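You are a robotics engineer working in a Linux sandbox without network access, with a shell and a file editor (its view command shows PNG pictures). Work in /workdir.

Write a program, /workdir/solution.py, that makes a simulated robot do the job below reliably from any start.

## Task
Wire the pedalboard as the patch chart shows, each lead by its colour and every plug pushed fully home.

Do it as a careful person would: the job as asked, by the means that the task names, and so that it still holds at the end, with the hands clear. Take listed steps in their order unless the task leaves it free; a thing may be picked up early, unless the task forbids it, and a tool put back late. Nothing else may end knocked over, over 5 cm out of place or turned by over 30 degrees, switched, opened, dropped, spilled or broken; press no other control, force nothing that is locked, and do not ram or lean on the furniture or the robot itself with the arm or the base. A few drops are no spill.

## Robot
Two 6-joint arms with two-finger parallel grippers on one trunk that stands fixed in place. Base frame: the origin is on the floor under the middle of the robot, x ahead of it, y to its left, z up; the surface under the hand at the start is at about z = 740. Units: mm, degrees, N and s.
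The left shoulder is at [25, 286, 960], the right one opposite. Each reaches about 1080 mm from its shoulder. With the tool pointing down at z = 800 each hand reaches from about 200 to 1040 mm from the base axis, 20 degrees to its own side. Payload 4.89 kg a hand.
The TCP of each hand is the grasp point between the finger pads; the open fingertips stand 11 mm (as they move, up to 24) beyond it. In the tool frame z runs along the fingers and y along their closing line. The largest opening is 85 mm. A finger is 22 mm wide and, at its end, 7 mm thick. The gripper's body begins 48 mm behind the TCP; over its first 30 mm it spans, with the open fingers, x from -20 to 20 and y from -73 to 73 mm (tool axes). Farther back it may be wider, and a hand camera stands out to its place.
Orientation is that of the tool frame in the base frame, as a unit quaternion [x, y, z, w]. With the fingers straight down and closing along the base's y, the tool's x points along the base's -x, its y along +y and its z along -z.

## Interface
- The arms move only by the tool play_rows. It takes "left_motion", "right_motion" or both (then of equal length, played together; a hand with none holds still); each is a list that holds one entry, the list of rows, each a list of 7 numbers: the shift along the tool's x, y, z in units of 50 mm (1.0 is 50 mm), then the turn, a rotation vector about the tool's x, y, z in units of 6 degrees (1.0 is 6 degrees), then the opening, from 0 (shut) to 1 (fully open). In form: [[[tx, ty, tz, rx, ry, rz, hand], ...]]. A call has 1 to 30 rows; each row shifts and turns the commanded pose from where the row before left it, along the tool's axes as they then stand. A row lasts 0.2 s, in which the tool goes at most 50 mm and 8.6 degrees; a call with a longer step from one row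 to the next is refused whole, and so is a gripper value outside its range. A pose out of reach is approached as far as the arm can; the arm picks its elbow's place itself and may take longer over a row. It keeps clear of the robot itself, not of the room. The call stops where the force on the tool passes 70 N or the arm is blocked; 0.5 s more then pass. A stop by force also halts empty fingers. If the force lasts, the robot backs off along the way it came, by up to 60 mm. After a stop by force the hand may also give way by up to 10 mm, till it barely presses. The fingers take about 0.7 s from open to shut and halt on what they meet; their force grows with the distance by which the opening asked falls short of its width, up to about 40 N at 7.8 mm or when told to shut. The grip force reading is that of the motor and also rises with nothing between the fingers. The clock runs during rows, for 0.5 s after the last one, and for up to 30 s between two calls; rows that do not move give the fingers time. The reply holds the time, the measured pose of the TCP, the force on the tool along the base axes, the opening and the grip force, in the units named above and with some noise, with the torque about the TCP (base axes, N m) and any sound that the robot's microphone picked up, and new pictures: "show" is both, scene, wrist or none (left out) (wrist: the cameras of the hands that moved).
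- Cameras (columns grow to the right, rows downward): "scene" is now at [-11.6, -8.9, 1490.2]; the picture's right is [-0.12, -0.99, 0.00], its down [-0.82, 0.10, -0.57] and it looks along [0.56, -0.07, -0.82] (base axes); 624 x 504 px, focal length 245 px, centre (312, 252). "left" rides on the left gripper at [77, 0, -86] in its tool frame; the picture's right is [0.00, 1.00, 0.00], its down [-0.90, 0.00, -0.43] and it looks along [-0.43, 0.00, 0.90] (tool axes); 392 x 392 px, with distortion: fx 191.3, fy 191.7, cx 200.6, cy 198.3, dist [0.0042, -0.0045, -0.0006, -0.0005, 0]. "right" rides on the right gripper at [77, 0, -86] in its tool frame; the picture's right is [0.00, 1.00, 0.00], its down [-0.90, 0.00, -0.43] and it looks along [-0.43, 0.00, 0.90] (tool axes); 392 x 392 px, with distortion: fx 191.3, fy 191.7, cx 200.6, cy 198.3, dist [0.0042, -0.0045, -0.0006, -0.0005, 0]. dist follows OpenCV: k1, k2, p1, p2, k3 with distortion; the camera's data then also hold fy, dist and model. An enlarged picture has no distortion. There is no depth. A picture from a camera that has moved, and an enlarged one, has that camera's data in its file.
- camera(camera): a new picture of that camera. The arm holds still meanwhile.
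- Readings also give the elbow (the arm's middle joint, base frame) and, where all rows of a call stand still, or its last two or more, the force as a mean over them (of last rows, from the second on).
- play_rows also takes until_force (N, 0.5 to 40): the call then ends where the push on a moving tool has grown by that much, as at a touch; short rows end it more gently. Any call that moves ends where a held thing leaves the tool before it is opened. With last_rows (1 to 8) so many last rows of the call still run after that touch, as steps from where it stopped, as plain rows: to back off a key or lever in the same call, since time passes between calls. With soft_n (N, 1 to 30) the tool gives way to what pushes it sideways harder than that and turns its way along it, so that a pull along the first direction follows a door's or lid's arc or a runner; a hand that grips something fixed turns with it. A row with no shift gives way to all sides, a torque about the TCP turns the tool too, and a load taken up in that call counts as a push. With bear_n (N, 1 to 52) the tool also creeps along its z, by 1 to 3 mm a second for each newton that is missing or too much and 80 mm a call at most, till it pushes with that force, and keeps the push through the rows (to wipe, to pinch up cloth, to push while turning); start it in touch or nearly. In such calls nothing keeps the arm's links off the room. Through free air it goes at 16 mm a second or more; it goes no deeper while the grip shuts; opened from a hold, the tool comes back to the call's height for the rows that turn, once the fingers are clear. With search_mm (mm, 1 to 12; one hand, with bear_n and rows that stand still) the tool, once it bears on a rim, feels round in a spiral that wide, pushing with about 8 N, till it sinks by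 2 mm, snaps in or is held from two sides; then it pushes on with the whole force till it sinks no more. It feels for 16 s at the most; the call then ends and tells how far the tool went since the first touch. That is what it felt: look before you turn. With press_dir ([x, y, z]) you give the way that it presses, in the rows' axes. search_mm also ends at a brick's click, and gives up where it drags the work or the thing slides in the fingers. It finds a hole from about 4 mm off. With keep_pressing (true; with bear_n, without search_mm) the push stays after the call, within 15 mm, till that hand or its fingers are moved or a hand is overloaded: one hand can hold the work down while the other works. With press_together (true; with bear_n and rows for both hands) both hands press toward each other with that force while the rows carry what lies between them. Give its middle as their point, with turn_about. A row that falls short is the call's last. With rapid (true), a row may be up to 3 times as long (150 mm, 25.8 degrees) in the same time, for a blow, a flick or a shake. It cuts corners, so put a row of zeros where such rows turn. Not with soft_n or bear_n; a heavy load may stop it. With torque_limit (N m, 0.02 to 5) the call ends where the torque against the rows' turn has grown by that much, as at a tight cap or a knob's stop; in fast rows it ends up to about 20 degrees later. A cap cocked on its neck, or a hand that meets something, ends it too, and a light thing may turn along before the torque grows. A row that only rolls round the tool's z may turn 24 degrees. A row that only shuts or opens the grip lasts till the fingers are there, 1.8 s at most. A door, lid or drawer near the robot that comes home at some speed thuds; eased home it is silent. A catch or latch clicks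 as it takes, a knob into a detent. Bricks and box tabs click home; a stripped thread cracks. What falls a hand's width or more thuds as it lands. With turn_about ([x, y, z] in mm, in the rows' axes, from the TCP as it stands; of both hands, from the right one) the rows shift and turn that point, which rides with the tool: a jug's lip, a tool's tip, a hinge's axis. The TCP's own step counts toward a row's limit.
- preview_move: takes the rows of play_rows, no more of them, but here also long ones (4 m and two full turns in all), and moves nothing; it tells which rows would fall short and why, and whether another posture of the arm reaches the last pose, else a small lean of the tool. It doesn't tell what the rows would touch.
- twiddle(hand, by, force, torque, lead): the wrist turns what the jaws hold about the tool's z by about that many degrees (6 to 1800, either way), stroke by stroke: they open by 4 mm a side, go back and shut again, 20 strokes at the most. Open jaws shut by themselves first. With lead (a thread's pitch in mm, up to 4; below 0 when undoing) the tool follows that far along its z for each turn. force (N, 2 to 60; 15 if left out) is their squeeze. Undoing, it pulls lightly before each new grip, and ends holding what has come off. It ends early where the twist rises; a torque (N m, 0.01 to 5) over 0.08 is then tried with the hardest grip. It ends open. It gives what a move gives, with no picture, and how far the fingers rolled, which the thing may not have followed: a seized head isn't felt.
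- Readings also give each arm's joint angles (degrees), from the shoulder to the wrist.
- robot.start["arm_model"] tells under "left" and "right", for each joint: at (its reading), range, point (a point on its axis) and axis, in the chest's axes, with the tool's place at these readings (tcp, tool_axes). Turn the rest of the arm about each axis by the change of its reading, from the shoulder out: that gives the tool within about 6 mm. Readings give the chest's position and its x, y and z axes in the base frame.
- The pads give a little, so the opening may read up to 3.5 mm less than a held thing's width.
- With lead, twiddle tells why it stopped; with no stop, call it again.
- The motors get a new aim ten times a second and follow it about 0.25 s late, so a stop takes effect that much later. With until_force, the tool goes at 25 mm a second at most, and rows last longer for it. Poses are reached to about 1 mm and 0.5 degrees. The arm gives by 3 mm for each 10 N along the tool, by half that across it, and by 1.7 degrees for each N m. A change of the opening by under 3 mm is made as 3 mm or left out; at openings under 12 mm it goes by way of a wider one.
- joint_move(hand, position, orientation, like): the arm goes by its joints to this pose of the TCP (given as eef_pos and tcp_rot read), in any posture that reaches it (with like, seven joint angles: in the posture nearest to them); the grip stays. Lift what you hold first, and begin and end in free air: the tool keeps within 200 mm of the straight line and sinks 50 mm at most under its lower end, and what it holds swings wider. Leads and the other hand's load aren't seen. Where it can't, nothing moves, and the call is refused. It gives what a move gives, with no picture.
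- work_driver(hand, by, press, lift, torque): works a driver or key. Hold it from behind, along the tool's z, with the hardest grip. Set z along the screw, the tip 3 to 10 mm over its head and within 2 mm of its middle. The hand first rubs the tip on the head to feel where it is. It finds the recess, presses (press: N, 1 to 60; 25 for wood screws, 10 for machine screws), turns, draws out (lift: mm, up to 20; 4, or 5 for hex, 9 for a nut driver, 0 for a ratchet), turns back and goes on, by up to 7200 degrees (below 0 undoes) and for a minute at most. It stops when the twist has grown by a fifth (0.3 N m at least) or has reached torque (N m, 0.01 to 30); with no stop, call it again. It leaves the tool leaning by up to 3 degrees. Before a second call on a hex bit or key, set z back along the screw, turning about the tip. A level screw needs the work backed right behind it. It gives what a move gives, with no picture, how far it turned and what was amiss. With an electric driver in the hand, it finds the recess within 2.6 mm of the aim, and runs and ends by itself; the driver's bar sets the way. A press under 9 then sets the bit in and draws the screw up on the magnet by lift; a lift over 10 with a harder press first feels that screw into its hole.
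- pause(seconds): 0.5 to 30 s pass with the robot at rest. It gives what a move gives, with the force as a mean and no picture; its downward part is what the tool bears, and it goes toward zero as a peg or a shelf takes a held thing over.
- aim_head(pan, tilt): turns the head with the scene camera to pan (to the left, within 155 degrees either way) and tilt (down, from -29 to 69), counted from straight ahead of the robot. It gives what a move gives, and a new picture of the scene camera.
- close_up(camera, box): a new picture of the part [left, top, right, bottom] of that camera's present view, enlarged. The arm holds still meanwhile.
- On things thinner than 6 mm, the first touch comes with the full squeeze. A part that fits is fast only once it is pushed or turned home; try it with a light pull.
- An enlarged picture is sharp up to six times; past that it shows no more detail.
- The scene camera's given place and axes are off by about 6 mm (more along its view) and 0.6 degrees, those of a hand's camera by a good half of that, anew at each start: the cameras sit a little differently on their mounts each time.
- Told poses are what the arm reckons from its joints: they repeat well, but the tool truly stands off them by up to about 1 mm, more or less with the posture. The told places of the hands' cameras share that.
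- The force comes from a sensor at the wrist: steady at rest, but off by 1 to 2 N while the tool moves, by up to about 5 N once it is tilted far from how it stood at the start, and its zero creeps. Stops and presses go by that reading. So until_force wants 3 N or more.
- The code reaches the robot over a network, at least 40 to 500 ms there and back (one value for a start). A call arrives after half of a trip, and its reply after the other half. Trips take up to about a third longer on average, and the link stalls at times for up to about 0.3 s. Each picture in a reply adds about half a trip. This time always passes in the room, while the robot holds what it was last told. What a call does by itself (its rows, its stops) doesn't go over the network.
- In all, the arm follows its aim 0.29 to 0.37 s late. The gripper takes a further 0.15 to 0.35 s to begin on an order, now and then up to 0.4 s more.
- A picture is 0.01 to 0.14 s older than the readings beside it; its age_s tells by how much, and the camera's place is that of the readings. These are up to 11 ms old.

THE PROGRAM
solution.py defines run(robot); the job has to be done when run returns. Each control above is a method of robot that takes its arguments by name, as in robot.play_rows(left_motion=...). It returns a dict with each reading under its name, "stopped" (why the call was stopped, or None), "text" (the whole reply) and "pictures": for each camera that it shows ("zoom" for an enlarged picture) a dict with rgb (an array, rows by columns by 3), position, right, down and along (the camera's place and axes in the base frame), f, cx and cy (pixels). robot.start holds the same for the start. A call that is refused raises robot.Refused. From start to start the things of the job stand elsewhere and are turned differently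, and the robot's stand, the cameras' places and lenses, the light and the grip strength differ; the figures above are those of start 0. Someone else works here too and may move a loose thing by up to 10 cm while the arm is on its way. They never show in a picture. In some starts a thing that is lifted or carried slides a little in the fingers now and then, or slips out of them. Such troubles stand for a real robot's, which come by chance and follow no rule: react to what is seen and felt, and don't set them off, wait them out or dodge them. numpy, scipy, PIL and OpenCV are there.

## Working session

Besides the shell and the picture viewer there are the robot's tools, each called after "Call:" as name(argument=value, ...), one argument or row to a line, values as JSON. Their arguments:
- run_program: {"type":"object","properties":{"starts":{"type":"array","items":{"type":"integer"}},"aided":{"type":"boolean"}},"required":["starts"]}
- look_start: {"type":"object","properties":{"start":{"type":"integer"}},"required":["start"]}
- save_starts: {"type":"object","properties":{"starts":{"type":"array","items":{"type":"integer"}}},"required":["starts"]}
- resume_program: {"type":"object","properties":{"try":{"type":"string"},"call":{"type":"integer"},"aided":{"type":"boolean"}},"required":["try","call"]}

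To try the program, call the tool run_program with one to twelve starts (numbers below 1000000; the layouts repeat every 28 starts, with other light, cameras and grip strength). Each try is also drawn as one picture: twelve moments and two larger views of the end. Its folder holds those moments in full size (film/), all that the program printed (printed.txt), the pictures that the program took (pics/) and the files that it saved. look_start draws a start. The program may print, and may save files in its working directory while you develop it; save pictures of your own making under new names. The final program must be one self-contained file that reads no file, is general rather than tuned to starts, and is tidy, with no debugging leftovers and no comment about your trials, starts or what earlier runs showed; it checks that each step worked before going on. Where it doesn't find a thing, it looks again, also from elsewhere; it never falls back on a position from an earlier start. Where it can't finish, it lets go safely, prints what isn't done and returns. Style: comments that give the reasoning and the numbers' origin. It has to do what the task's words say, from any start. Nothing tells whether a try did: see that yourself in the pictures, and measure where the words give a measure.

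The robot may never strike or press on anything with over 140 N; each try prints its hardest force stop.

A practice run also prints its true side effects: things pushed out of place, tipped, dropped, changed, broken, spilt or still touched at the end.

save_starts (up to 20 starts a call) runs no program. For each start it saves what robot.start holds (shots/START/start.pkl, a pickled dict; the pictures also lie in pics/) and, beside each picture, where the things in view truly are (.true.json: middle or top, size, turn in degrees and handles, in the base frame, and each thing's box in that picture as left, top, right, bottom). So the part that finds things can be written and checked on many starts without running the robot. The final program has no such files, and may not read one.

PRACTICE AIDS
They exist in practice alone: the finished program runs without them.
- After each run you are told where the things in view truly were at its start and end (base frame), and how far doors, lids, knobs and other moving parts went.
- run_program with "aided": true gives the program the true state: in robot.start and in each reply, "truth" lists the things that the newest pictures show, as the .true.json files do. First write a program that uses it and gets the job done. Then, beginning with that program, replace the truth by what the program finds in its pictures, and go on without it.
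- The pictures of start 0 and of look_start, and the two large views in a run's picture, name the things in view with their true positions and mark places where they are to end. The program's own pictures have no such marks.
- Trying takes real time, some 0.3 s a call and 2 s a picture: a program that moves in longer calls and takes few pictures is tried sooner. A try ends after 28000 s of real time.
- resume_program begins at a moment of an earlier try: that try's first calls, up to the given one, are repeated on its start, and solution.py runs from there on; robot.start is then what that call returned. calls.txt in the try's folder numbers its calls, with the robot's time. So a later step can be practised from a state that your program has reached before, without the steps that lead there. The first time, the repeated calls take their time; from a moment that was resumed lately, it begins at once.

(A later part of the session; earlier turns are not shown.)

```bash
cd /workdir/dev && cat parts/00_head.py parts/10_arm.py parts/20_board.py
```

```text
"""Wire the pedalboard as its patch chart shows."""
import itertools
import re

import cv2
import numpy as np
from scipy.optimize import least_squares
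from scipy.spatial.transform import Rotation

UP = np.array([0., 0., 1.])

# Hues (degrees) of the boxes' paints and of the leads; the fifth box is grey, the fifth lead white.
BOX_HUES = {'pink': 338., 'blue': 202., 'green': 135., 'brown': 26.}
LEAD_HUES = {'red': 2., 'orange': 24., 'yellow': 50., 'blue': 221.}
# Red, green and blue of the bench's mat, as an untinted camera shows them.
MAT_COLOUR = np.array([0.76, 1., 0.83])


# ---------------------------------------------------------------- geometry

def along(heading):
    """Level unit vector with this heading (degrees from the base's x)."""
    return np.array([np.cos(np.radians(heading)), np.sin(np.radians(heading)), 0.])


def heading_of(vector):
    return float(np.degrees(np.arctan2(vector[1], vector[0])))


def wrap(angle):
    return (angle + 180.) % 360. - 180.


def tool_axes(heading, lean):
    """Fingers down and closing across the heading, the camera trailing behind; with a lean
    the wrist tips back, so that the fingers point forward and down."""
    turn = Rotation.from_euler('ZY', [heading, -lean], degrees=True)
    return turn.as_matrix() @ np.diag([-1., 1., -1.])


# ---------------------------------------------------------------- arm

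class Arm:
    """One arm, moved in straight lines between poses (TCP, heading, lean)."""

    # From robot.start["arm_model"]: the arm's plane passes 135 mm from its base axis, the last
    # two joints cross 242 mm behind the TCP and 100 mm from the one before, and the two long
    # links make 817 mm. 800 keeps the elbow bent by 23 degrees; the wrist rolls 175 either way.
    SIDE_STEP, HAND, WRIST, STRETCH, ROLL = 135., 242., 100., 800., 166.

    def __init__(self, robot, side):
        self.robot, self.side = robot, side
        self.reply = robot.start
        self.base = np.add(robot.start['chest position'], robot.start['arm_model'][side]['point'][0])
        self.heading = 0.
        self.opening = self.gap
        self.snapped = False
        self.take_measured()

    def reading(self, name):
        return np.array(self.reply[f'{self.side}_{name}'], float)

    @property
    def tcp(self):
        return self.reading('eef_pos')

    @property
    def axes(self):
        return Rotation.from_quat(self.reading('tcp_rot')).as_matrix()

    @property
    def gap(self):
        return float(self.reading('finger_gap'))

    @property
    def force(self):
        return self.reading('wrist_force')

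    def take_measured(self):
        """Rows add to the commanded pose, which isn't told; after a stop it is the measured one."""
        self.aim, self.aim_axes = self.tcp, self.axes
        self.heading += wrap(heading_of(self.axes[:, 1]) - 90. - self.heading)
        self.lean = float(np.degrees(np.arctan2(self.axes[:, 2] @ along(self.heading), -self.axes[2, 2])))

    def posture(self, tcp, heading, lean):
        """How far the two long links must stretch, and the heading of the arm's plane."""
        pointing = tool_axes(heading, lean)[:, 2]
        wrist = tcp - self.HAND * pointing - self.base
        outward = 1. if self.side == 'left' else -1.
        plane = heading_of(wrist) + outward * np.degrees(np.arcsin(self.SIDE_STEP / np.hypot(*wrist[:2])))
        normal = along(plane + 90.)
        link = np.cross(pointing, normal)
        wrist = wrist - self.WRIST * link / np.linalg.norm(link)
        return np.linalg.norm(wrist - normal * (wrist @ normal)), plane

    def reaches(self, tcp, heading, lean):
        stretch, plane = self.posture(tcp, heading, lean)
        return stretch < self.STRETCH and abs(wrap(heading - plane)) < self.ROLL

    def within_reach(self, tcp, heading, lean):
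        """This pose, drawn in toward the shoulder if it is too far."""
        while self.posture(tcp, heading, lean)[0] > self.STRETCH:
            tcp = tcp - 10. * along(heading_of(tcp - self.base))
        return tcp, heading, lean

    def rows_through(self, poses, speed, opening):
        rows, shift, turn = [], self.aim, self.aim_axes
        last = self.aim, self.heading, self.lean
        for tcp, heading, lean in poses:
            # The heading is counted from the arm's plane, so the wrist never rolls through its stop.
            plane = self.posture(tcp, heading, lean)[1]
            goal = np.array(tcp, float), plane + wrap(heading - plane), lean
            # A row lasts 0.2 s and may turn 8.6 degrees.
            count = int(np.ceil(max(np.linalg.norm(goal[0] - last[0]) / (0.2 * speed),
                                    np.hypot(goal[1] - last[1], goal[2] - last[2]) / 7.5, 1.)))
            for part in np.arange(1, count + 1) / count:
                place, *angles = (a + part * (b - a) for a, b in zip(last, goal))
                axes = tool_axes(*angles)
                roll = Rotation.from_matrix(turn.T @ axes).as_rotvec(degrees=True)
                row = np.r_[turn.T @ (place - shift) / 50., roll / 6., opening / 85.]
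                rows.append((row.tolist(), place, axes, angles))
                shift, turn = place, axes
            last = goal
        return rows

    def play(self, rows, **options):
        self.reply = self.robot.play_rows(**{f'{self.side}_motion': [rows]}, **options)
        self.snapped |= bool(re.search('heard:.*snap', self.reply['text']))

    def go(self, *poses, speed=200., opening=None, guard=None):
        """Move through the poses; False if a force (guard, N) or anything else stopped the move."""
        if opening is not None:
            self.opening = opening
        options = {} if guard is None else {'until_force': guard}
        rows = self.rows_through(poses, speed, min(self.opening, 85.))
        before = self.force
        for first in range(0, len(rows), 30):
            batch = rows[first:first + 30]
            self.play([row[0] for row in batch], **options)
            _, self.aim, self.aim_axes, (self.heading, self.lean) = batch[-1]
            if self.reply['stopped']:
                self.take_measured()
                return False
        # In free air the tool stands at its commanded pose but for the joints' steps of about
        # 1 mm. Leaning half on the reading keeps the book-keeping from drifting.
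        if np.linalg.norm(self.force - before) < 2.5:
            self.aim = (self.aim + self.tcp) / 2.
            off = Rotation.from_matrix(self.aim_axes.T @ self.axes).as_rotvec()
            self.aim_axes = self.aim_axes @ Rotation.from_rotvec(off / 2.).as_matrix()
        return True

    def shift(self, by, **options):
        return self.go((self.aim + by, self.heading, self.lean), **options)

    def grip(self, opening):
        """A single row that only moves the fingers lasts till they are there."""
        self.opening = opening
        self.play([[0., 0., 0., 0., 0., 0., opening / 85.]])

    def search(self, direction):
        """Feel round for a hole, pressing this way."""
        self.play([[0., 0., 0., 0., 0., 0., self.opening / 85.]] * 3, bear_n=14., search_mm=7.,
                  press_dir=(self.aim_axes.T @ direction).tolist())
        self.take_measured()


# ---------------------------------------------------------------- cameras

class View:
    """An enlarged picture (these have no distortion) and the pinhole camera that took it."""

    def __init__(self, picture, mount=np.zeros(6), gain=1.):
        # An overexposed channel stays at its top, whatever its gain.
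        self.rgb = np.clip(picture['rgb'] * gain / 255., picture['rgb'] > 250, 1.).astype(np.float32)
        self.f, self.middle = picture['f'], np.array([picture['cx'], picture['cy']])
        self.told = (np.array(picture['position']),
                     np.column_stack([picture['right'], picture['down'], picture['along']]))
        self.remount(mount)

    def remount(self, mount):
        """Correct the told pose by a shift (mm) and a turn (degrees) in the camera's axes."""
        place, axes = self.told
        self.place = place + axes @ mount[:3]
        self.axes = axes @ Rotation.from_rotvec(mount[3:], degrees=True).as_matrix()

    def project(self, points):
        seen = (points - self.place) @ self.axes
        return self.middle + self.f * seen[..., :2] / np.maximum(seen[..., 2:], 1e-3)

    def on_plane(self, pixels, point, normal):
        flat = (np.asarray(pixels, float) - self.middle) / self.f
        rays = np.concatenate([flat, np.ones_like(flat[..., :1])], axis=-1) @ self.axes.T
        return self.place + rays * ((point - self.place) @ normal / (rays @ normal))[..., None]

    def sample(self, points, image=None):
        """The picture (or a map made from it) at a grid of points in space; 0 outside."""
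        pixels = self.project(points).astype(np.float32)
        return cv2.remap(self.rgb if image is None else image, pixels, None, cv2.INTER_LINEAR)


class Camera:
    """Takes enlarged pictures of places in the room."""

    def __init__(self, robot, name):
        self.robot, self.name = robot, name
        self.mount, self.gain = np.zeros(6), 1.
        self.whole = View(robot.start['pictures'][name])

    def picture(self, pixel, zoom):
        size = np.array(self.whole.rgb.shape[1::-1])
        span = np.round(size / zoom)
        corner = np.clip(np.round(pixel - span / 2.), 0, size - span)
        reply = self.robot.close_up(camera=self.name, box=[int(k) for k in (*corner, *(corner + span))])
        return View(reply['pictures']['zoom'], self.mount, self.gain)

    def look(self, point, zoom):
        return self.picture(self.whole.project(point), zoom)

    def balance(self, bench):
        """Lamps and cameras tint the pictures by up to 12 % a channel. The mat shows how: it is
        the largest green thing on the bench before the robot."""
        points = grid(np.array([1000., 250., bench]), along(-90.), along(180.), *[np.arange(0., 600., 5.)] * 2)
        rgb = self.picture(self.whole.middle, 1.).sample(points)
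        mat = rgb[greenish(rgb)]
        if len(mat) > 1000:
            colour = np.median(mat, axis=0)
            self.gain *= MAT_COLOUR * colour[1] / colour


class HandCamera(Camera):
    def __init__(self, robot, arm):
        super().__init__(robot, arm.side)
        self.arm = arm
        self.offset = arm.axes.T @ (self.whole.place - arm.tcp)
        self.turn = arm.axes.T @ self.whole.axes

    def look(self, point, zoom):
        self.whole.told = self.arm.tcp + self.arm.axes @ self.offset, self.arm.axes @ self.turn
        self.whole.remount(self.mount)
        return super().look(point, zoom)

    def pose_at(self, place, heading, lean):
        """The tool pose that puts the camera at this place."""
        return place - tool_axes(heading, lean) @ self.offset, heading, lean


def grid(origin, across, down, columns, rows):
    """Points of a plane, laid out like the pixels of a picture."""
    return origin + np.asarray(columns)[None, :, None] * across + np.asarray(rows)[:, None, None] * down


def hsv_of(rgb):
    return np.moveaxis(cv2.cvtColor(np.ascontiguousarray(rgb, np.float32), cv2.COLOR_RGB2HSV), -1, 0)


def greenish(rgb):
    hue, saturation, _ = hsv_of(rgb)
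    return (hue > 85.) & (hue < 185.) & (saturation > 0.1) & (saturation < 0.5)


def blobs(mask, least):
    """The pixels (column, row) of each connected patch of at least that area."""
    count, labels, stats, _ = cv2.connectedComponentsWithStats(mask.astype(np.uint8))
    return [np.argwhere(labels == k)[:, ::-1] for k in range(1, count) if stats[k, cv2.CC_STAT_AREA] >= least]


# ---------------------------------------------------------------- the pedalboard

class Board:
    """The row of jacks: its middle, and the heading in which the plugs go in."""

    # Five boxes 95 mm apart, each with two jacks 38 mm apart, 44 mm over the bench.
    BOXES = 95. * np.arange(-2, 3)
    JACKS = np.ravel(BOXES[:, None] + [-19., 19.])
    JACK_HEIGHT = 44.
    # Middle and half size (right, inward, up) of the board itself and of the pedals with their knobs.
    BLOCKS = np.array([[(0., 72., -30.5), (245., 75., 13.5)], [(0., 66., 0.), (227., 66., 36.)]])

    def __init__(self, middle, heading):
        self.middle, self.heading = np.array(middle, float), heading
        self.inward, self.right = along(heading), along(heading - 90.)

    def at(self, right, inward=0., up=0.):
        return self.middle + right * self.right + inward * self.inward + up * UP

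    def jack(self, number):
        return self.at(self.JACKS[number])

    def local(self, points):
        return (points - self.middle) @ np.column_stack([self.right, self.inward, UP])

    def clearance(self, points, plugged):
        """Least distance of the points to the board, its pedals and the plugs in these jacks."""
        parts = [(middle, half, 0.) for middle, half in self.BLOCKS]
        parts += [((self.JACKS[jack], -17., 0.), (0., 17., 0.), 7.) for jack in plugged]
        points = self.local(points)
        return min(np.linalg.norm(np.maximum(np.abs(points - middle) - half, 0.), axis=-1).min() - radius
                   for middle, half, radius in parts)

    def end_pedals(self, view, margin=0.):
        """The labels and knobs of the two outer pedals, redrawn from above at 0.5 mm a pixel."""
        return [view.sample(grid(self.at(right, 30., 22.), self.right, self.inward, np.arange(-38. - margin, 38. + margin, 0.5),
                                 np.arange(-28. - margin, 28. + margin, 0.5))) for right in self.BOXES[[0, -1]]]

    def found_in(self, view, pedals):
        """The board where this view shows these two pedals; None if they aren't within 45 mm."""
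        places, margin = [], 45.
        for right, pedal, around in zip(self.BOXES[[0, -1]], pedals, self.end_pedals(view, margin)):
            _, likeness, _, pixel = cv2.minMaxLoc(cv2.matchTemplate(around, pedal, cv2.TM_CCOEFF_NORMED))
            if likeness < 0.65:
                return None
            places.append(self.at(right + pixel[0] / 2. - margin, 30. + pixel[1] / 2. - margin))
        if abs(np.linalg.norm(places[1] - places[0]) - np.ptp(self.BOXES)) > 8.:
            return None
        heading = heading_of(places[1] - places[0]) + 90.
        return Board(np.mean(places, axis=0) - 30. * along(heading), heading)


def box_colour(rgb):
    """Which box has this paint; the chart's tabs are printed in the same colours."""
    hue, saturation, _ = hsv_of(np.median(rgb.reshape(-1, 3), axis=0)[None, None])[:, 0, 0]
    if saturation < 0.22:
        return 'grey'
    return min(BOX_HUES, key=lambda name: abs(wrap(hue - BOX_HUES[name])))


def rough_board(view, bench):
    """The board from the head's picture, to some 30 mm: the big pink and light blue patches at
    the height of the pedals' tops lie a whole number of boxes apart."""
    step = 3.
    points = grid(np.array([1400., 700., bench + 66.]), along(-90.), along(180.),
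                  np.arange(0., 1400., step), np.arange(0., 1100., step))
    hue, saturation, value = hsv_of(view.sample(points))
    patches = []
    for name in ('pink', 'blue'):
        mask = (abs(wrap(hue - BOX_HUES[name])) < 15.) & (saturation > 0.3) & (value > 0.12)
        # Closing bridges the label and the knobs. A pedal then covers 6000 to 14000 mm2.
        mask = cv2.morphologyEx(mask.astype(np.uint8), cv2.MORPH_CLOSE, np.ones((9, 9)))
        patches.append([points[blob[:, 1], blob[:, 0]].mean(axis=0)
                        for blob in blobs(mask, 5000. / step ** 2) if len(blob) * step ** 2 < 20000.])
    for pink, blue in itertools.product(*patches):
        # The blue pedal stands in the middle, the pink one two places to its left. The patches
        # take in the front faces too, so their middles lie only 45 mm behind the jacks.
        if abs(np.linalg.norm(blue - pink) - 190.) < 25.:
            heading = heading_of(blue - pink) + 90.
            return Board(np.r_[blue[:2], bench + Board.JACK_HEIGHT] - 45. * along(heading), heading)
    return None


def find_holes(view, board, left, right, height):
    """Pixels of the jacks in a strip of the board's front: dark 7.5 mm holes in 14 mm nuts."""
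    step = 0.4
    points = grid(board.middle, board.right, UP, np.arange(left, right, step), np.arange(-height, height, step))
    light = view.sample(points).mean(axis=2)
    x, y = np.meshgrid(*[np.arange(-17, 18) * step] * 2)
    radius, sector = np.hypot(x, y), np.floor(np.degrees(np.arctan2(y, x)) / 45.) % 8

    def mean_over(mask):
        return cv2.filter2D(light, -1, mask / mask.sum(), borderType=cv2.BORDER_CONSTANT)

    hole = mean_over(radius < 2.8)
    nut = np.array([mean_over((radius > 4.5) & (radius < 6.6) & (sector == k)) for k in range(8)])
    # Letters and knobs are dark too, but not light all the way round.
    ringed = (nut.min(axis=0) - hole) / (nut.mean(axis=0) + 0.05)
    contrast = cv2.GaussianBlur(nut.mean(axis=0) - mean_over(radius < 3.7), (0, 0), 1.)
    pixels = []
    for row, column in np.argwhere((contrast == cv2.dilate(contrast, np.ones((21, 21)))) & (ringed > 0.22)):
        near = (slice(max(row - 5, 0), row + 6), slice(max(column - 5, 0), column + 6))
        weight = np.maximum(contrast[near] - 0.7 * contrast[row, column], 0.)
        pixels.append(view.project(np.tensordot(weight, points[near], 2) / weight.sum()))
    return pixels


def match_jacks(view, board, pixels):
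    """Number the holes by the placing of the row that explains most of them; it must lie within
    half a box of the expected one, as the row repeats. Returns the board and {jack: pixel}."""
    best = board, {}
    if not pixels:
        return best
    points = view.on_plane(pixels, board.middle, UP)
    trials = [(point, board.heading) for point in points]
    trials += [(a, heading_of(b - a) + 90.) for a, b in itertools.permutations(points, 2)
               if abs(wrap(heading_of(b - a) + 90. - board.heading)) < 10.]
    least = np.inf
    for (point, heading), offset in itertools.product(trials, Board.JACKS):
        trial = Board(point - offset * along(heading - 90.), heading)
        if abs(board.local(trial.middle)[0]) > 46. or abs(board.local(trial.middle)[1]) > 60.:
            continue
        misses = np.linalg.norm(trial.at(Board.JACKS[:, None])[:, None] - points, axis=2)
        # A wrong height stretches the row by a few per cent; of equals the nearest placing wins.
        cost = np.minimum(misses.min(axis=1), 8.).sum() + 0.02 * np.linalg.norm(trial.middle - board.middle)
        if cost < least:
            least = cost
            best = trial, {k: pixels[row.argmin()] for k, row in enumerate(misses) if row.min() < 6.}
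    return best


def fit_board(sightings, board):
    """The board's pose, and the hand camera's true seat on its mount, from holes seen in
    several views: [(view, {jack: pixel})]. Returns both and the mean miss in mm."""
    # The seat is off by about 3 mm and 0.35 degrees; a sighting is good to about 0.4 mm.
    slack = np.array([30., 30., 3., 3., 3., 3., 3., .35, .35, .35])

    def unpack(x):
        x = x * slack
        return Board(board.middle + x[:3], board.heading + x[3]), x[4:]

    def misses(x):
        trial, seat = unpack(x)
        rows = []
        for view, holes in sightings:
            view.remount(seat)
            for number, pixel in holes.items():
                jack = trial.jack(number)
                rows.append((view.project(jack) - pixel) * np.linalg.norm(jack - view.place) / view.f)
        return np.concatenate(rows)

    fit = least_squares(lambda x: np.r_[misses(x) / 0.4, x], np.zeros(10), loss='soft_l1', f_scale=2.)
    return *unpack(fit.x), float(np.abs(misses(fit.x)).mean())


def word_length(rgb):
    """Width over height of the one word on an evenly coloured patch: it grows with the number of
    letters, whatever their size."""
    light = rgb.mean(axis=2)
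    paper = np.median(np.r_[light[0], light[-1], light[:, 0], light[:, -1]])
    ink = np.abs(light - paper)
    spans = []
    for profile in (ink.max(axis=0), np.percentile(ink, 85, axis=1)):
        spans.append(np.ptp(np.flatnonzero(profile >= 0.5 * np.percentile(profile, 90))) + 1)
    return spans[0] / spans[1]


def name_jacks(sightings, board):
    """{(box colour, 'short' or 'long'): jack}. Of a box's two words the short one is IN or SEND,
    the long one OUT or RETURN. None if the pictures leave a doubt."""
    names, step = {}, 0.25
    for box, offset in enumerate(Board.BOXES):
        views = [view for view, holes in sightings if 2 * box in holes and 2 * box + 1 in holes]
        if not views:
            return None

        def front(right, half_width, bottom, top):
            points = grid(board.at(right), board.right, UP,
                          np.arange(-half_width, half_width, step), np.arange(bottom, top, step))
            return np.mean([view.sample(points) for view in views], axis=0)

        colour = box_colour(front(offset, 8., -10., 5.))
        # The words stand 10 to 19 mm over the jacks, each in its half of the 70 mm front.
        lengths = [word_length(front(offset + side * 17., 16.5, 8.5, 19.5)) for side in (-1., 1.)]
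        if max(lengths) < 1.1 * min(lengths):
            return None
        names[colour, 'short'], names[colour, 'long'] = 2 * box + np.argsort(lengths)
    return names if len(names) == len(Board.JACKS) else None
```

```bash
cd /workdir/dev && cat parts/30_chart.py parts/40_leads.py parts/45_close.py parts/50_grasp.py
```

```text
# ---------------------------------------------------------------- the chart

def chart_bars(view):
    """{lead colour: (left end, right end)} of the coloured bars on white paper, in pixels."""
    hue, saturation, value = hsv_of(view.rgb)
    height, width = hue.shape
    bars = {}
    for colour, wanted in LEAD_HUES.items():
        longest = 20.
        # In a bright picture red is overexposed first, which raises the warm hues.
        for blob in blobs((abs(wrap(hue - wanted - 2.)) < 12.) & (saturation > 0.42), 40):
            # The picture's edge can cut a strip of that shape from the woodwork.
            if blob.min() == 0 or (blob.max(axis=0) == [width - 1, height - 1]).any():
                continue
            middle = blob.mean(axis=0)
            way = np.linalg.svd(blob - middle, full_matrices=False)[2][0]
            way *= np.sign(way[0])
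            across = np.array([-way[1], way[0]])
            # An evenly filled bar is the root of 12 times as long as its spread.
            length, thickness = (12 ** 0.5 * np.std((blob - middle) @ axis) for axis in (way, across))
            if length < longest or not 5. < length / thickness < 25. or len(blob) < 0.75 * length * thickness:
                continue
            spots = middle + np.outer(np.linspace(-0.3, 0.3, 9), way) * length + across * (thickness + 1.5)
            columns, rows = np.clip(np.round(spots).astype(int), 0, [width - 1, height - 1]).T
            ink = np.median(value[blob[:, 1], blob[:, 0]])
            # Paper lies under a bar; the brown frames have orange's hue but half its brightness.
            if np.median(saturation[rows, columns]) < 0.33 and 0.65 < ink / np.median(value[rows, columns]) < 1.3:
                longest, bars[colour] = length, (middle - way * length / 2., middle + way * length / 2.)
    return bars


def read_chart(view):
    """{lead colour: its two ends, named as in name_jacks}, or None if the picture leaves a doubt.
    Each row of the chart is a bar in the lead's colour between two frames in the boxes' colours."""
    bars = chart_bars(view)
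    if len(bars) < len(LEAD_HUES):
        return None
    coloured = sorted(bars, key=lambda colour: bars[colour][0][1])
    # The white bar hardly shows on the paper: it is in the row that makes the rest fit.
    for white_row in range(5):
        leads = coloured[:white_row] + ['white'] + coloured[white_row:]
        # Face on, with 60 px to a row, the bars run from column 210 to 330.
        flat = np.float32([(x, 60. * leads.index(colour) + 36.) for colour in coloured for x in (210., 330.)])
        seen = np.float32([end for colour in coloured for end in bars[colour]])
        warp = cv2.findHomography(seen, flat)[0]
        if warp is None or np.abs(cv2.perspectiveTransform(seen[None], warp) - flat).max() > 5.:
            continue
        table = cv2.warpPerspective(view.rgb, warp, (540, 300), flags=cv2.INTER_CUBIC)
        frames = {}
        for (row, lead), left in itertools.product(enumerate(leads), (86, 332)):
            # A frame has a 13 px tab of colour at its left, and the jack's name as its second line.
            frame = table[60 * row:60 * row + 60, left:left + 124]
            paper = np.percentile(frame[10:48, 18:116].reshape(-1, 3), 80, axis=0)
            tab = box_colour(frame[12:44, 4:10] / np.maximum(paper, 0.05))
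            frames.setdefault(tab, []).append((word_length(frame[30:50, 18:116]), lead))
        if sorted(map(len, frames.values())) != [2] * 5:
            continue
        chart = {lead: [] for lead in leads}
        for box, pair in frames.items():
            short, long = sorted(pair)
            if long[0] < 1.1 * short[0]:
                return None
            chart[short[1]].append((box, 'short'))
            chart[long[1]].append((box, 'long'))
        return chart
    return None


# ---------------------------------------------------------------- the leads

class Plug:
    """A plug on the mat: the middle of its barrel, and the heading of its pin."""

    # From the barrel's middle: the barrel is 26 x 14 mm, the pin ends 42 ahead, the boot 24 behind.
    RADIUS, SHOULDER, TIP, BOOT = 7., 13., 42., -24.

    def __init__(self, colour, middle, heading, score=1.):
        self.colour, self.middle, self.heading, self.score = colour, middle, heading, score

    @property
    def clear(self):
        """A plug in plain view scores about 1, a crossing of cables up to 0.7."""
        return self.score > 0.76

    def at(self, ahead, left=0., up=0.):
        return self.middle + np.multiply.outer(ahead, along(self.heading)) \
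            + np.multiply.outer(left, along(self.heading + 90.)) + np.multiply.outer(up, UP)

    def room_at(self, points):
        """Level distance to the plug's outline, below zero inside it."""
        ahead, left = ((points - self.middle) @ along(self.heading + turn) for turn in (0., 90.))
        room = np.inf
        for back, front, radius in ((-self.SHOULDER, self.SHOULDER, self.RADIUS), (self.BOOT, self.TIP, 3.5)):
            beyond = np.array([np.maximum(back - ahead, ahead - front), np.abs(left) - radius])
            room = np.minimum(room, np.hypot(*np.maximum(beyond, 0.)) + np.minimum(beyond.max(axis=0), 0.))
        return room


class Stretch(Plug):
    """A short stretch of a cable, which can be taken like a thin plug."""

    RADIUS, SHOULDER = 3., 15.


def patch(aheads, lefts):
    """Points (ahead, left) that fill a rectangle."""
    return np.array(list(itertools.product(aheads, lefts)), float)


def paint_masks(rgb, mat_value):
    """Where each lead's colour is. Hue and saturation don't change with shading."""
    hue, saturation, value = hsv_of(rgb)
    misses = np.abs(wrap(hue - np.array(list(LEAD_HUES.values()))[:, None, None]))
    vivid = (saturation > 0.45) & (misses.min(axis=0) < 17.) & (value > 0.5 * mat_value)
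    masks = {colour: vivid & (misses.argmin(axis=0) == k) for k, colour in enumerate(LEAD_HUES)}
    masks['white'] = (saturation < 0.2) & (value > 1.35 * mat_value)
    return masks


class TopView:
    """A picture of the mat, redrawn from above at 1 mm a pixel at the height of a lying plug."""

    def __init__(self, view, board, middle, half_width, half_depth, bench):
        self.view, self.board = view, board
        middle = np.r_[middle[:2], bench + Plug.RADIUS]
        self.points = grid(middle, board.right, -board.inward,
                           np.arange(-half_width, half_width), np.arange(-half_depth, half_depth))
        self.rgb = view.sample(self.points)
        self.seen = view.sample(self.points, np.ones(view.rgb.shape[:2], np.float32)) > 0.99
        # The mat's brightness, smoothed over 40 mm, is the measure for light and dark.
        green, value = self.seen & greenish(self.rgb), self.rgb.max(axis=2)
        weight = green.astype(np.float32) + 1e-3
        typical = np.median(value[green]) if green.any() else 0.4
        mat_value = cv2.blur(np.where(green, value, typical).astype(np.float32) * weight, (81, 81)) \
            / cv2.blur(weight, (81, 81))
        self.paint = {colour: mask & self.seen for colour, mask in paint_masks(self.rgb, mat_value).items()}
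        self.dark = np.clip(2. * (0.85 - value / mat_value), 0., 1.) * self.seen
        self.mat = green & (value > 0.4 * mat_value) & (value < 1.35 * mat_value)
        # The floor and the pedals have the leads' colours too. Plugs are sought on the bench only:
        # there, closing over 30 mm leaves mat, and the board doesn't hide it.
        bench = cv2.morphologyEx(self.mat.astype(np.uint8), cv2.MORPH_OPEN, np.ones((5, 5)))
        bench = cv2.morphologyEx(bench, cv2.MORPH_CLOSE, np.ones((71, 71)))
        corners = [board.at(*(middle + half * signs))
                   for middle, half in Board.BLOCKS for signs in itertools.product((-1., 1.), repeat=3)]
        self.bench = (bench > 0) & ~self.shade(np.array(corners))

    def pixels(self, points):
        """Where points appear; those that stand higher do so farther from the camera."""
        rays, corner = points - self.view.place, self.points[0, 0] - self.view.place
        return (rays * corner[2] / rays[..., 2:] - corner) @ np.column_stack([self.board.right, -self.board.inward])

    def shade(self, corners):
        """The pixels that a convex body with these corners covers."""
        hull = cv2.convexHull(np.round(self.pixels(corners)).astype(np.int32))
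        return cv2.fillConvexPoly(np.zeros(self.seen.shape, np.uint8), hull, 1) > 0

    def sample(self, image, points):
        pixels = self.pixels(points).astype(np.float32)
        found = cv2.remap(image.astype(np.float32), pixels.reshape(-1, pixels.shape[-2], 2), None, cv2.INTER_LINEAR)
        return found.reshape(pixels.shape[:-1])

    def plugs(self, colour):
        """The plugs of this colour, best first: a thick patch of paint with a black boot and the
        cable at one end. Other leads may hide some of it."""
        paint = cv2.GaussianBlur(self.paint[colour].astype(np.float32), (0, 0), 0.8)
        others = np.any([mask for name, mask in self.paint.items() if name != colour], axis=0)
        parts = [(paint, patch(np.arange(-12., 13., 2.), np.arange(-6., 7., 2.)), 1.),
                 (others, patch(np.arange(-12., 13., 2.), np.arange(-6., 7., 2.)), 0.3),
                 (paint, patch(np.arange(-12., 13., 3.), (-9., -8., 8., 9.)), -0.4),
                 (paint, patch((-16., -14.5, 14.5, 16.), np.arange(-6., 7., 2.)), -0.4),
                 (self.dark, patch(np.arange(-22., -14., 2.), (-2., 0., 2.)), 0.3),
                 (paint, patch(np.arange(-34., -25., 2.), (-1., 1.)), 0.15),
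                 (paint, patch(np.arange(18., 40., 3.), (-1., 1.)), -0.3),
                 (self.mat, patch(np.arange(16., 40., 2.), (-2., 0., 2.)), -0.15)]

        def best_near(middle, heading, shifts, turns):
            poses = np.array(list(itertools.product(shifts, shifts, turns)))
            middles = middle + np.c_[poses[:, :2], np.zeros(len(poses))]
            ahead, left = (np.array([along(heading + turn + side) for turn in poses[:, 2]]) for side in (0., 90.))
            score = sum(weight * self.sample(image, middles[:, None] + spots[:, :1] * ahead[:, None]
                                             + spots[:, 1:] * left[:, None]).mean(axis=1)
                        for image, spots, weight in parts)
            # The leads are laid out with their pins toward the board; that decides where both ends are hidden.
            score += 0.05 * (ahead @ self.board.inward - 1.)
            k = score.argmax()
            return middles[k], heading + poses[k, 2], score[k]

        # A cable is 5 mm thick and fills little of a blur that a barrel fills.
        thick = cv2.GaussianBlur(paint, (0, 0), 5.)
        found = []
        peaks = (thick == cv2.dilate(thick, np.ones((11, 11)))) & (thick > 0.48) & (thick < 0.99) & self.bench
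        for row, column in np.argwhere(peaks):
            middle, heading, _ = best_near(self.points[row, column], 0., (-6., -3., 0., 3., 6.), np.arange(0., 360., 15.))
            middle, heading, _ = best_near(middle, heading, np.arange(-3., 4.), np.arange(-9., 10., 3.))
            found.append(Plug(colour, *best_near(middle, heading, np.arange(-0.8, 0.9, 0.4), np.arange(-2., 3.))))
        plugs = []
        for plug in sorted(found, key=lambda plug: -plug.score):
            if plug.score > 0.6 and all(other.room_at(plug.at(np.array([-10., 10.]))).min() > 4. for other in plugs):
                plugs.append(plug)
        return plugs

    def cable(self, plug, cover=False):
        """The plug's cable for up to 150 mm, a stretch every 5 mm. Looking 20 mm ahead bridges
        the places where another cable crosses it; it is also followed on under the cover (a mask)."""
        paint = cv2.GaussianBlur(np.maximum(self.paint[plug.colour], 0.3 * cover).astype(np.float32), (0, 0), 1.5)
        point, heading, stretches = plug.at(plug.BOOT), plug.heading, []
        turns, aheads = np.arange(-30., 31., 5.), np.arange(4., 21., 4.)
        for _ in range(30):
            lines = point - aheads[:, None] * np.array([along(heading + turn) for turn in turns])[:, None]
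            scores = self.sample(paint, lines) @ (1. / aheads) / np.sum(1. / aheads) - 0.003 * np.abs(turns)
            if scores.max() < 0.1:
                break
            heading += turns[scores.argmax()]
            point = point - 5. * along(heading)
            stretches.append(Stretch(plug.colour, point + (Stretch.RADIUS - plug.RADIUS) * UP, heading))
        return stretches

    def trail(self, things, width):
        """The pixels of a line of this width through the things' middles."""
        line = np.round(self.pixels(np.array([thing.middle for thing in things]))).astype(np.int32)
        return cv2.polylines(np.zeros(self.seen.shape, np.uint8), [line], False, 1, width) > 0


def plug_shift(view, plug, reach=9.):
    """Find a plug close to its supposed place, seen from behind and above, by the contrast across
    its outline. Returns how far ahead its boot is seen, how far to the left, and how much longer
    than it is its barrel seems; None if no plug of that colour is there."""
    ahead = along(plug.heading)
    left = np.cross(view.place - plug.middle, ahead)
    left /= np.linalg.norm(left)
    axes = np.array([ahead, left, np.cross(ahead, left)])

    def ring(station, radius, angles):
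        """Points round the plug's axis, on both sides; angle 0 faces the camera."""
        angles = np.radians(np.r_[angles, np.negative(angles)])
        return np.column_stack([np.full_like(angles, station), radius * np.sin(angles), radius * np.cos(angles)])

    def colours(spots, shifts):
        return view.sample(plug.middle + (shifts[:, None] + spots) @ axes)

    def contrast(outer, inner, shifts):
        """Relative to the brightness, so that it counts the same in the hand's shadow."""
        outer, inner = colours(outer, shifts), colours(inner, shifts)
        return (outer - inner) / (outer.max(axis=2) + inner.max(axis=2) + 0.1)[..., None]

    def peak(shifts, score):
        weight = np.maximum(score - 0.9 * score.max(), 0.)
        return weight @ shifts / weight.sum()

    # The black boot is 8 mm thick at the barrel and 6 at its end; all round it is lighter.
    boot = [np.vstack([ring(-plug.SHOULDER, 4. + side, np.arange(5., 90., 10.)), ring(-17., 3.6 + side, [90.]),
                       ring(-19., 3.4 + side, [90.]), ring(-21., 3.3 + side, [90.]),
                       ring(plug.BOOT - side * 1.5, 2.8, [10., 30.])]) for side in (0.9, -0.9)]
    shifts = np.array(list(itertools.product(np.arange(-reach, reach, 0.25), np.arange(-4., 4.1, 0.25), [0.])))
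    score = contrast(*boot, shifts).max(axis=2).mean(axis=1)
    if score.max() < 0.2:
        return None
    rear = peak(shifts, score)
    barrel = colours(np.vstack([ring(station, 7., [10., 25.]) for station in np.arange(-11., 10., 2.)]), rear[None])
    if paint_masks(barrel, 0.3 * np.median(barrel.max(axis=2)))[plug.colour].mean() < 0.4:
        return None
    shoulder = [ring(plug.SHOULDER + side, plug.RADIUS, np.arange(5., 60., 7.)) for side in (1., -1.)]
    shifts = rear + np.outer(np.arange(-7., 6., 0.1), [1., 0., 0.])
    front = peak(shifts, np.sqrt(np.linalg.norm(contrast(*shoulder, shifts), axis=2)).mean(axis=1))
    # Blur adds 0.2 mm to the barrel.
    return np.r_[rear[:2], front[0] - rear[0] - 0.2]


def plug_dip(view, plug, longer):
    """A stiff cable often tips a lying plug onto its pin; seen from behind, its barrel then seems
    shorter. Returns the dip (degrees; below zero if the pin points up), how much higher the plug's
    middle lay for it, and how far ahead that alone makes the boot seem."""
    behind, over = ((plug.middle - view.place) @ axis for axis in (along(plug.heading), -UP))
    # It rocks on the barrel's rim, which lifts its middle by about 10 mm a radian.
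    lift = -10. * np.sign(longer)
    # The boot is seen by edges about 17 mm behind the middle and 2 over it, the shoulder 13 ahead and 6 over.
    boot, shoulder = (up + (lift - ahead) * (behind + ahead) / (over - up) for ahead, up in ((-17., 2.), (13., 6.)))
    dip = longer / (shoulder - boot)
    return np.degrees(dip), lift * dip, boot * dip


def cable_across(view, plug, colours, reach):
    """Whether a cable of one of these colours crosses between the fingers, within so far ahead of the
    held plug's middle. Glints show on the pin only, and what lies under it shows beside it only."""
    barrel = view.sample(plug.at(*np.meshgrid(np.arange(-10., 8.), np.arange(-3., 4.)), 6.))
    lines = view.sample(plug.at(*np.meshgrid(np.arange(16., reach, 0.5), (-5.5, -1.5, 1.5, 5.5)), 3.))
    paint = paint_masks(lines, 0.5 * np.median(barrel.max(axis=2)))
    # The cable is 5 mm thick; half of that must show on each line.
    return any(0.5 * paint[colour].sum(axis=1).min() >= 2.5 for colour in colours - {plug.colour})


# ---------------------------------------------------------------- planning a grasp

# A finger is 22 mm wide and 7 mm thick at its end. Nearly shut, the fingers touch the bench when
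# the TCP is 24.7 mm over it.
FINGER_WIDTH, FINGER_END, FINGER_REACH = 22., 7., 24.7
# Higher up they thicken into the knuckles: heights over the tips, and the thickness there.
FINGER_PROFILE = (0., 10., 14., 25., 50., 70.), (7., 7., 13., 14., 32., 42.)


def tool_pose(tips, heading, lean):
    """The tool's pose that has the middle of the fingertips at this point."""
    return tips - FINGER_REACH * tool_axes(heading, lean)[:, 2], heading, lean


def tips_on(plug, lean):
    """Where the fingertips take a lying plug: their lowest corner 1 mm over the mat, and their
    front 4 mm behind the barrel's shoulder, which is to go right up to the jack."""
    cosine, sine = np.cos(np.radians(lean)), np.sin(np.radians(lean))
    return plug.at(plug.SHOULDER - 4. - FINGER_WIDTH / 2. * cosine, 0., 1. + FINGER_WIDTH / 2. * sine - plug.RADIUS)


def hand_points(tips, heading, lean, sideways, heights):
    """Points of the hand, across the fingers' width, at these distances from the fingertips."""
    x, y, z = tool_axes(heading, lean).T
    spots = np.array(list(itertools.product(np.linspace(-0.5, 0.5, 7) * FINGER_WIDTH, sideways, heights)))
    return tips + spots @ np.array([x, y, -z])


def hand_outline(tips, heading, lean, opening):
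    """Points that fill the lowest 70 mm of the hand; the rest passes over the pedals."""
    x, y, z = tool_axes(heading, lean).T
    spots = np.array(list(itertools.product((-12., 0., 12.), np.linspace(-1., 1., 13), np.arange(0., 71., 5.))))
    spots[:, 1] *= opening / 2. + np.interp(spots[:, 2], *FINGER_PROFILE)
    return tips + spots @ np.array([x, y, -z])


def room_around(mask):
    """Distance from the mask in pixels, below zero inside it."""
    outside, inside = (cv2.distanceTransform(part.astype(np.uint8), cv2.DIST_L2, 5) for part in (~mask, mask))
    return np.minimum(np.where(mask, 0.5 - inside, outside - 0.5), 1000.)


class Clutter:
    """What is in the fingers' way round a plug and its cable: things on the mat, and the cables of
    plugged leads (the raised colours), which arch over it."""

    def __init__(self, top, plug, neighbours, raised, plugged):
        self.top, self.plug, self.neighbours, self.plugged = top, plug, neighbours, plugged
        self.cable = top.cable(plug)
        own = top.trail([plug] + self.cable, 9) | (plug.room_at(top.points) < 2.5)
        # Pins mirror the mat, so other plugs count by their outlines rather than by their looks.
        others = np.min([np.full(own.shape, np.inf)] + [other.room_at(top.points) for other in neighbours], axis=0)
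        cables = {colour: paint & ~(own & (colour == plug.colour)) & (others > 2.5) for colour, paint in top.paint.items()}
        over_pin = plug.at(*np.array(list(itertools.product(np.arange(16., 45., 3.), (-7., 7.), (0., 20., 40.)))).T)
        self.pin_covered = top.sample(np.any(list(cables.values()), axis=0) & ~own, over_pin).max() > 0.5
        # Behind a loose plug its cable lies on the mat for 120 mm, though it may be hidden by this one's.
        for other in neighbours:
            beside = room_around(top.trail([other] + top.cable(other, own)[:20], 4))
            others = np.minimum(others, beside)
            cables[other.colour] &= beside > 2.5
        self.arch_room = room_around(np.any([np.zeros_like(own)] + [cables[colour] for colour in raised], axis=0))
        things = cv2.morphologyEx((~top.mat & ~own & (others > 2.5)).astype(np.uint8), cv2.MORPH_OPEN, np.ones((3, 3)))
        self.room = np.minimum(room_around((things > 0) & (self.arch_room > 3.)), others)


class Grasp:
    """How to get the fingers down on both sides of a plug, or of a stretch of its cable.

    An arching cable that is caught between the fingers would be carried along. So where one is
    near, the fingers come down shut beside it, slide to just over the barrel, and push it away as
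    they open."""

    def __init__(self, clutter, thing, lean):
        self.thing, self.lean = thing, lean
        self.tips = tips_on(thing, lean)
        top, heading = clutter.top, thing.heading
        faces, self.room = [], np.inf
        for side in (1., -1.):
            # 5 mm beside the barrel is plenty; with less room the finger goes into the middle of it.
            plays = np.arange(5., -1.6, -0.5)
            rooms = [min(play, top.sample(clutter.room, hand_points(
                self.tips, heading, lean, side * (thing.RADIUS + play + np.linspace(0., FINGER_END, 4)), [4.])).min())
                for play in plays]
            faces.append(thing.RADIUS + plays[np.argmax(rooms)])
            self.room = min(self.room, max(rooms))
        # Under 12 mm the gripper would go by way of a wider opening.
        self.opening, self.aside = max(sum(faces), 12.), (faces[0] - faces[1]) / 2. * along(heading + 90.)

        def arch_room(shift, half_width):
            sideways, heights = np.linspace(-half_width, half_width, 13), np.arange(12., 55., 7.)
            return top.sample(clutter.arch_room, hand_points(self.tips + shift, heading, lean, sideways, heights)).min()

        self.entry = None
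        if arch_room(self.aside, self.opening / 2. + FINGER_END) < 3.:
            shifts = [thing.at(ahead, left) - thing.middle
                      for ahead, left in itertools.product(np.arange(-30., 31., 6.), np.arange(-30., 31., 2.))]
            shifts.sort(key=lambda shift: 0.05 * np.linalg.norm(shift) - min(arch_room(shift, FINGER_END), 4.))
            shut = hand_outline(self.tips + 16. * UP, heading, lean, 0.)
            self.entry = next((shift for shift in shifts if top.board.clearance(shut + shift, clutter.plugged) > 3.), None)
```

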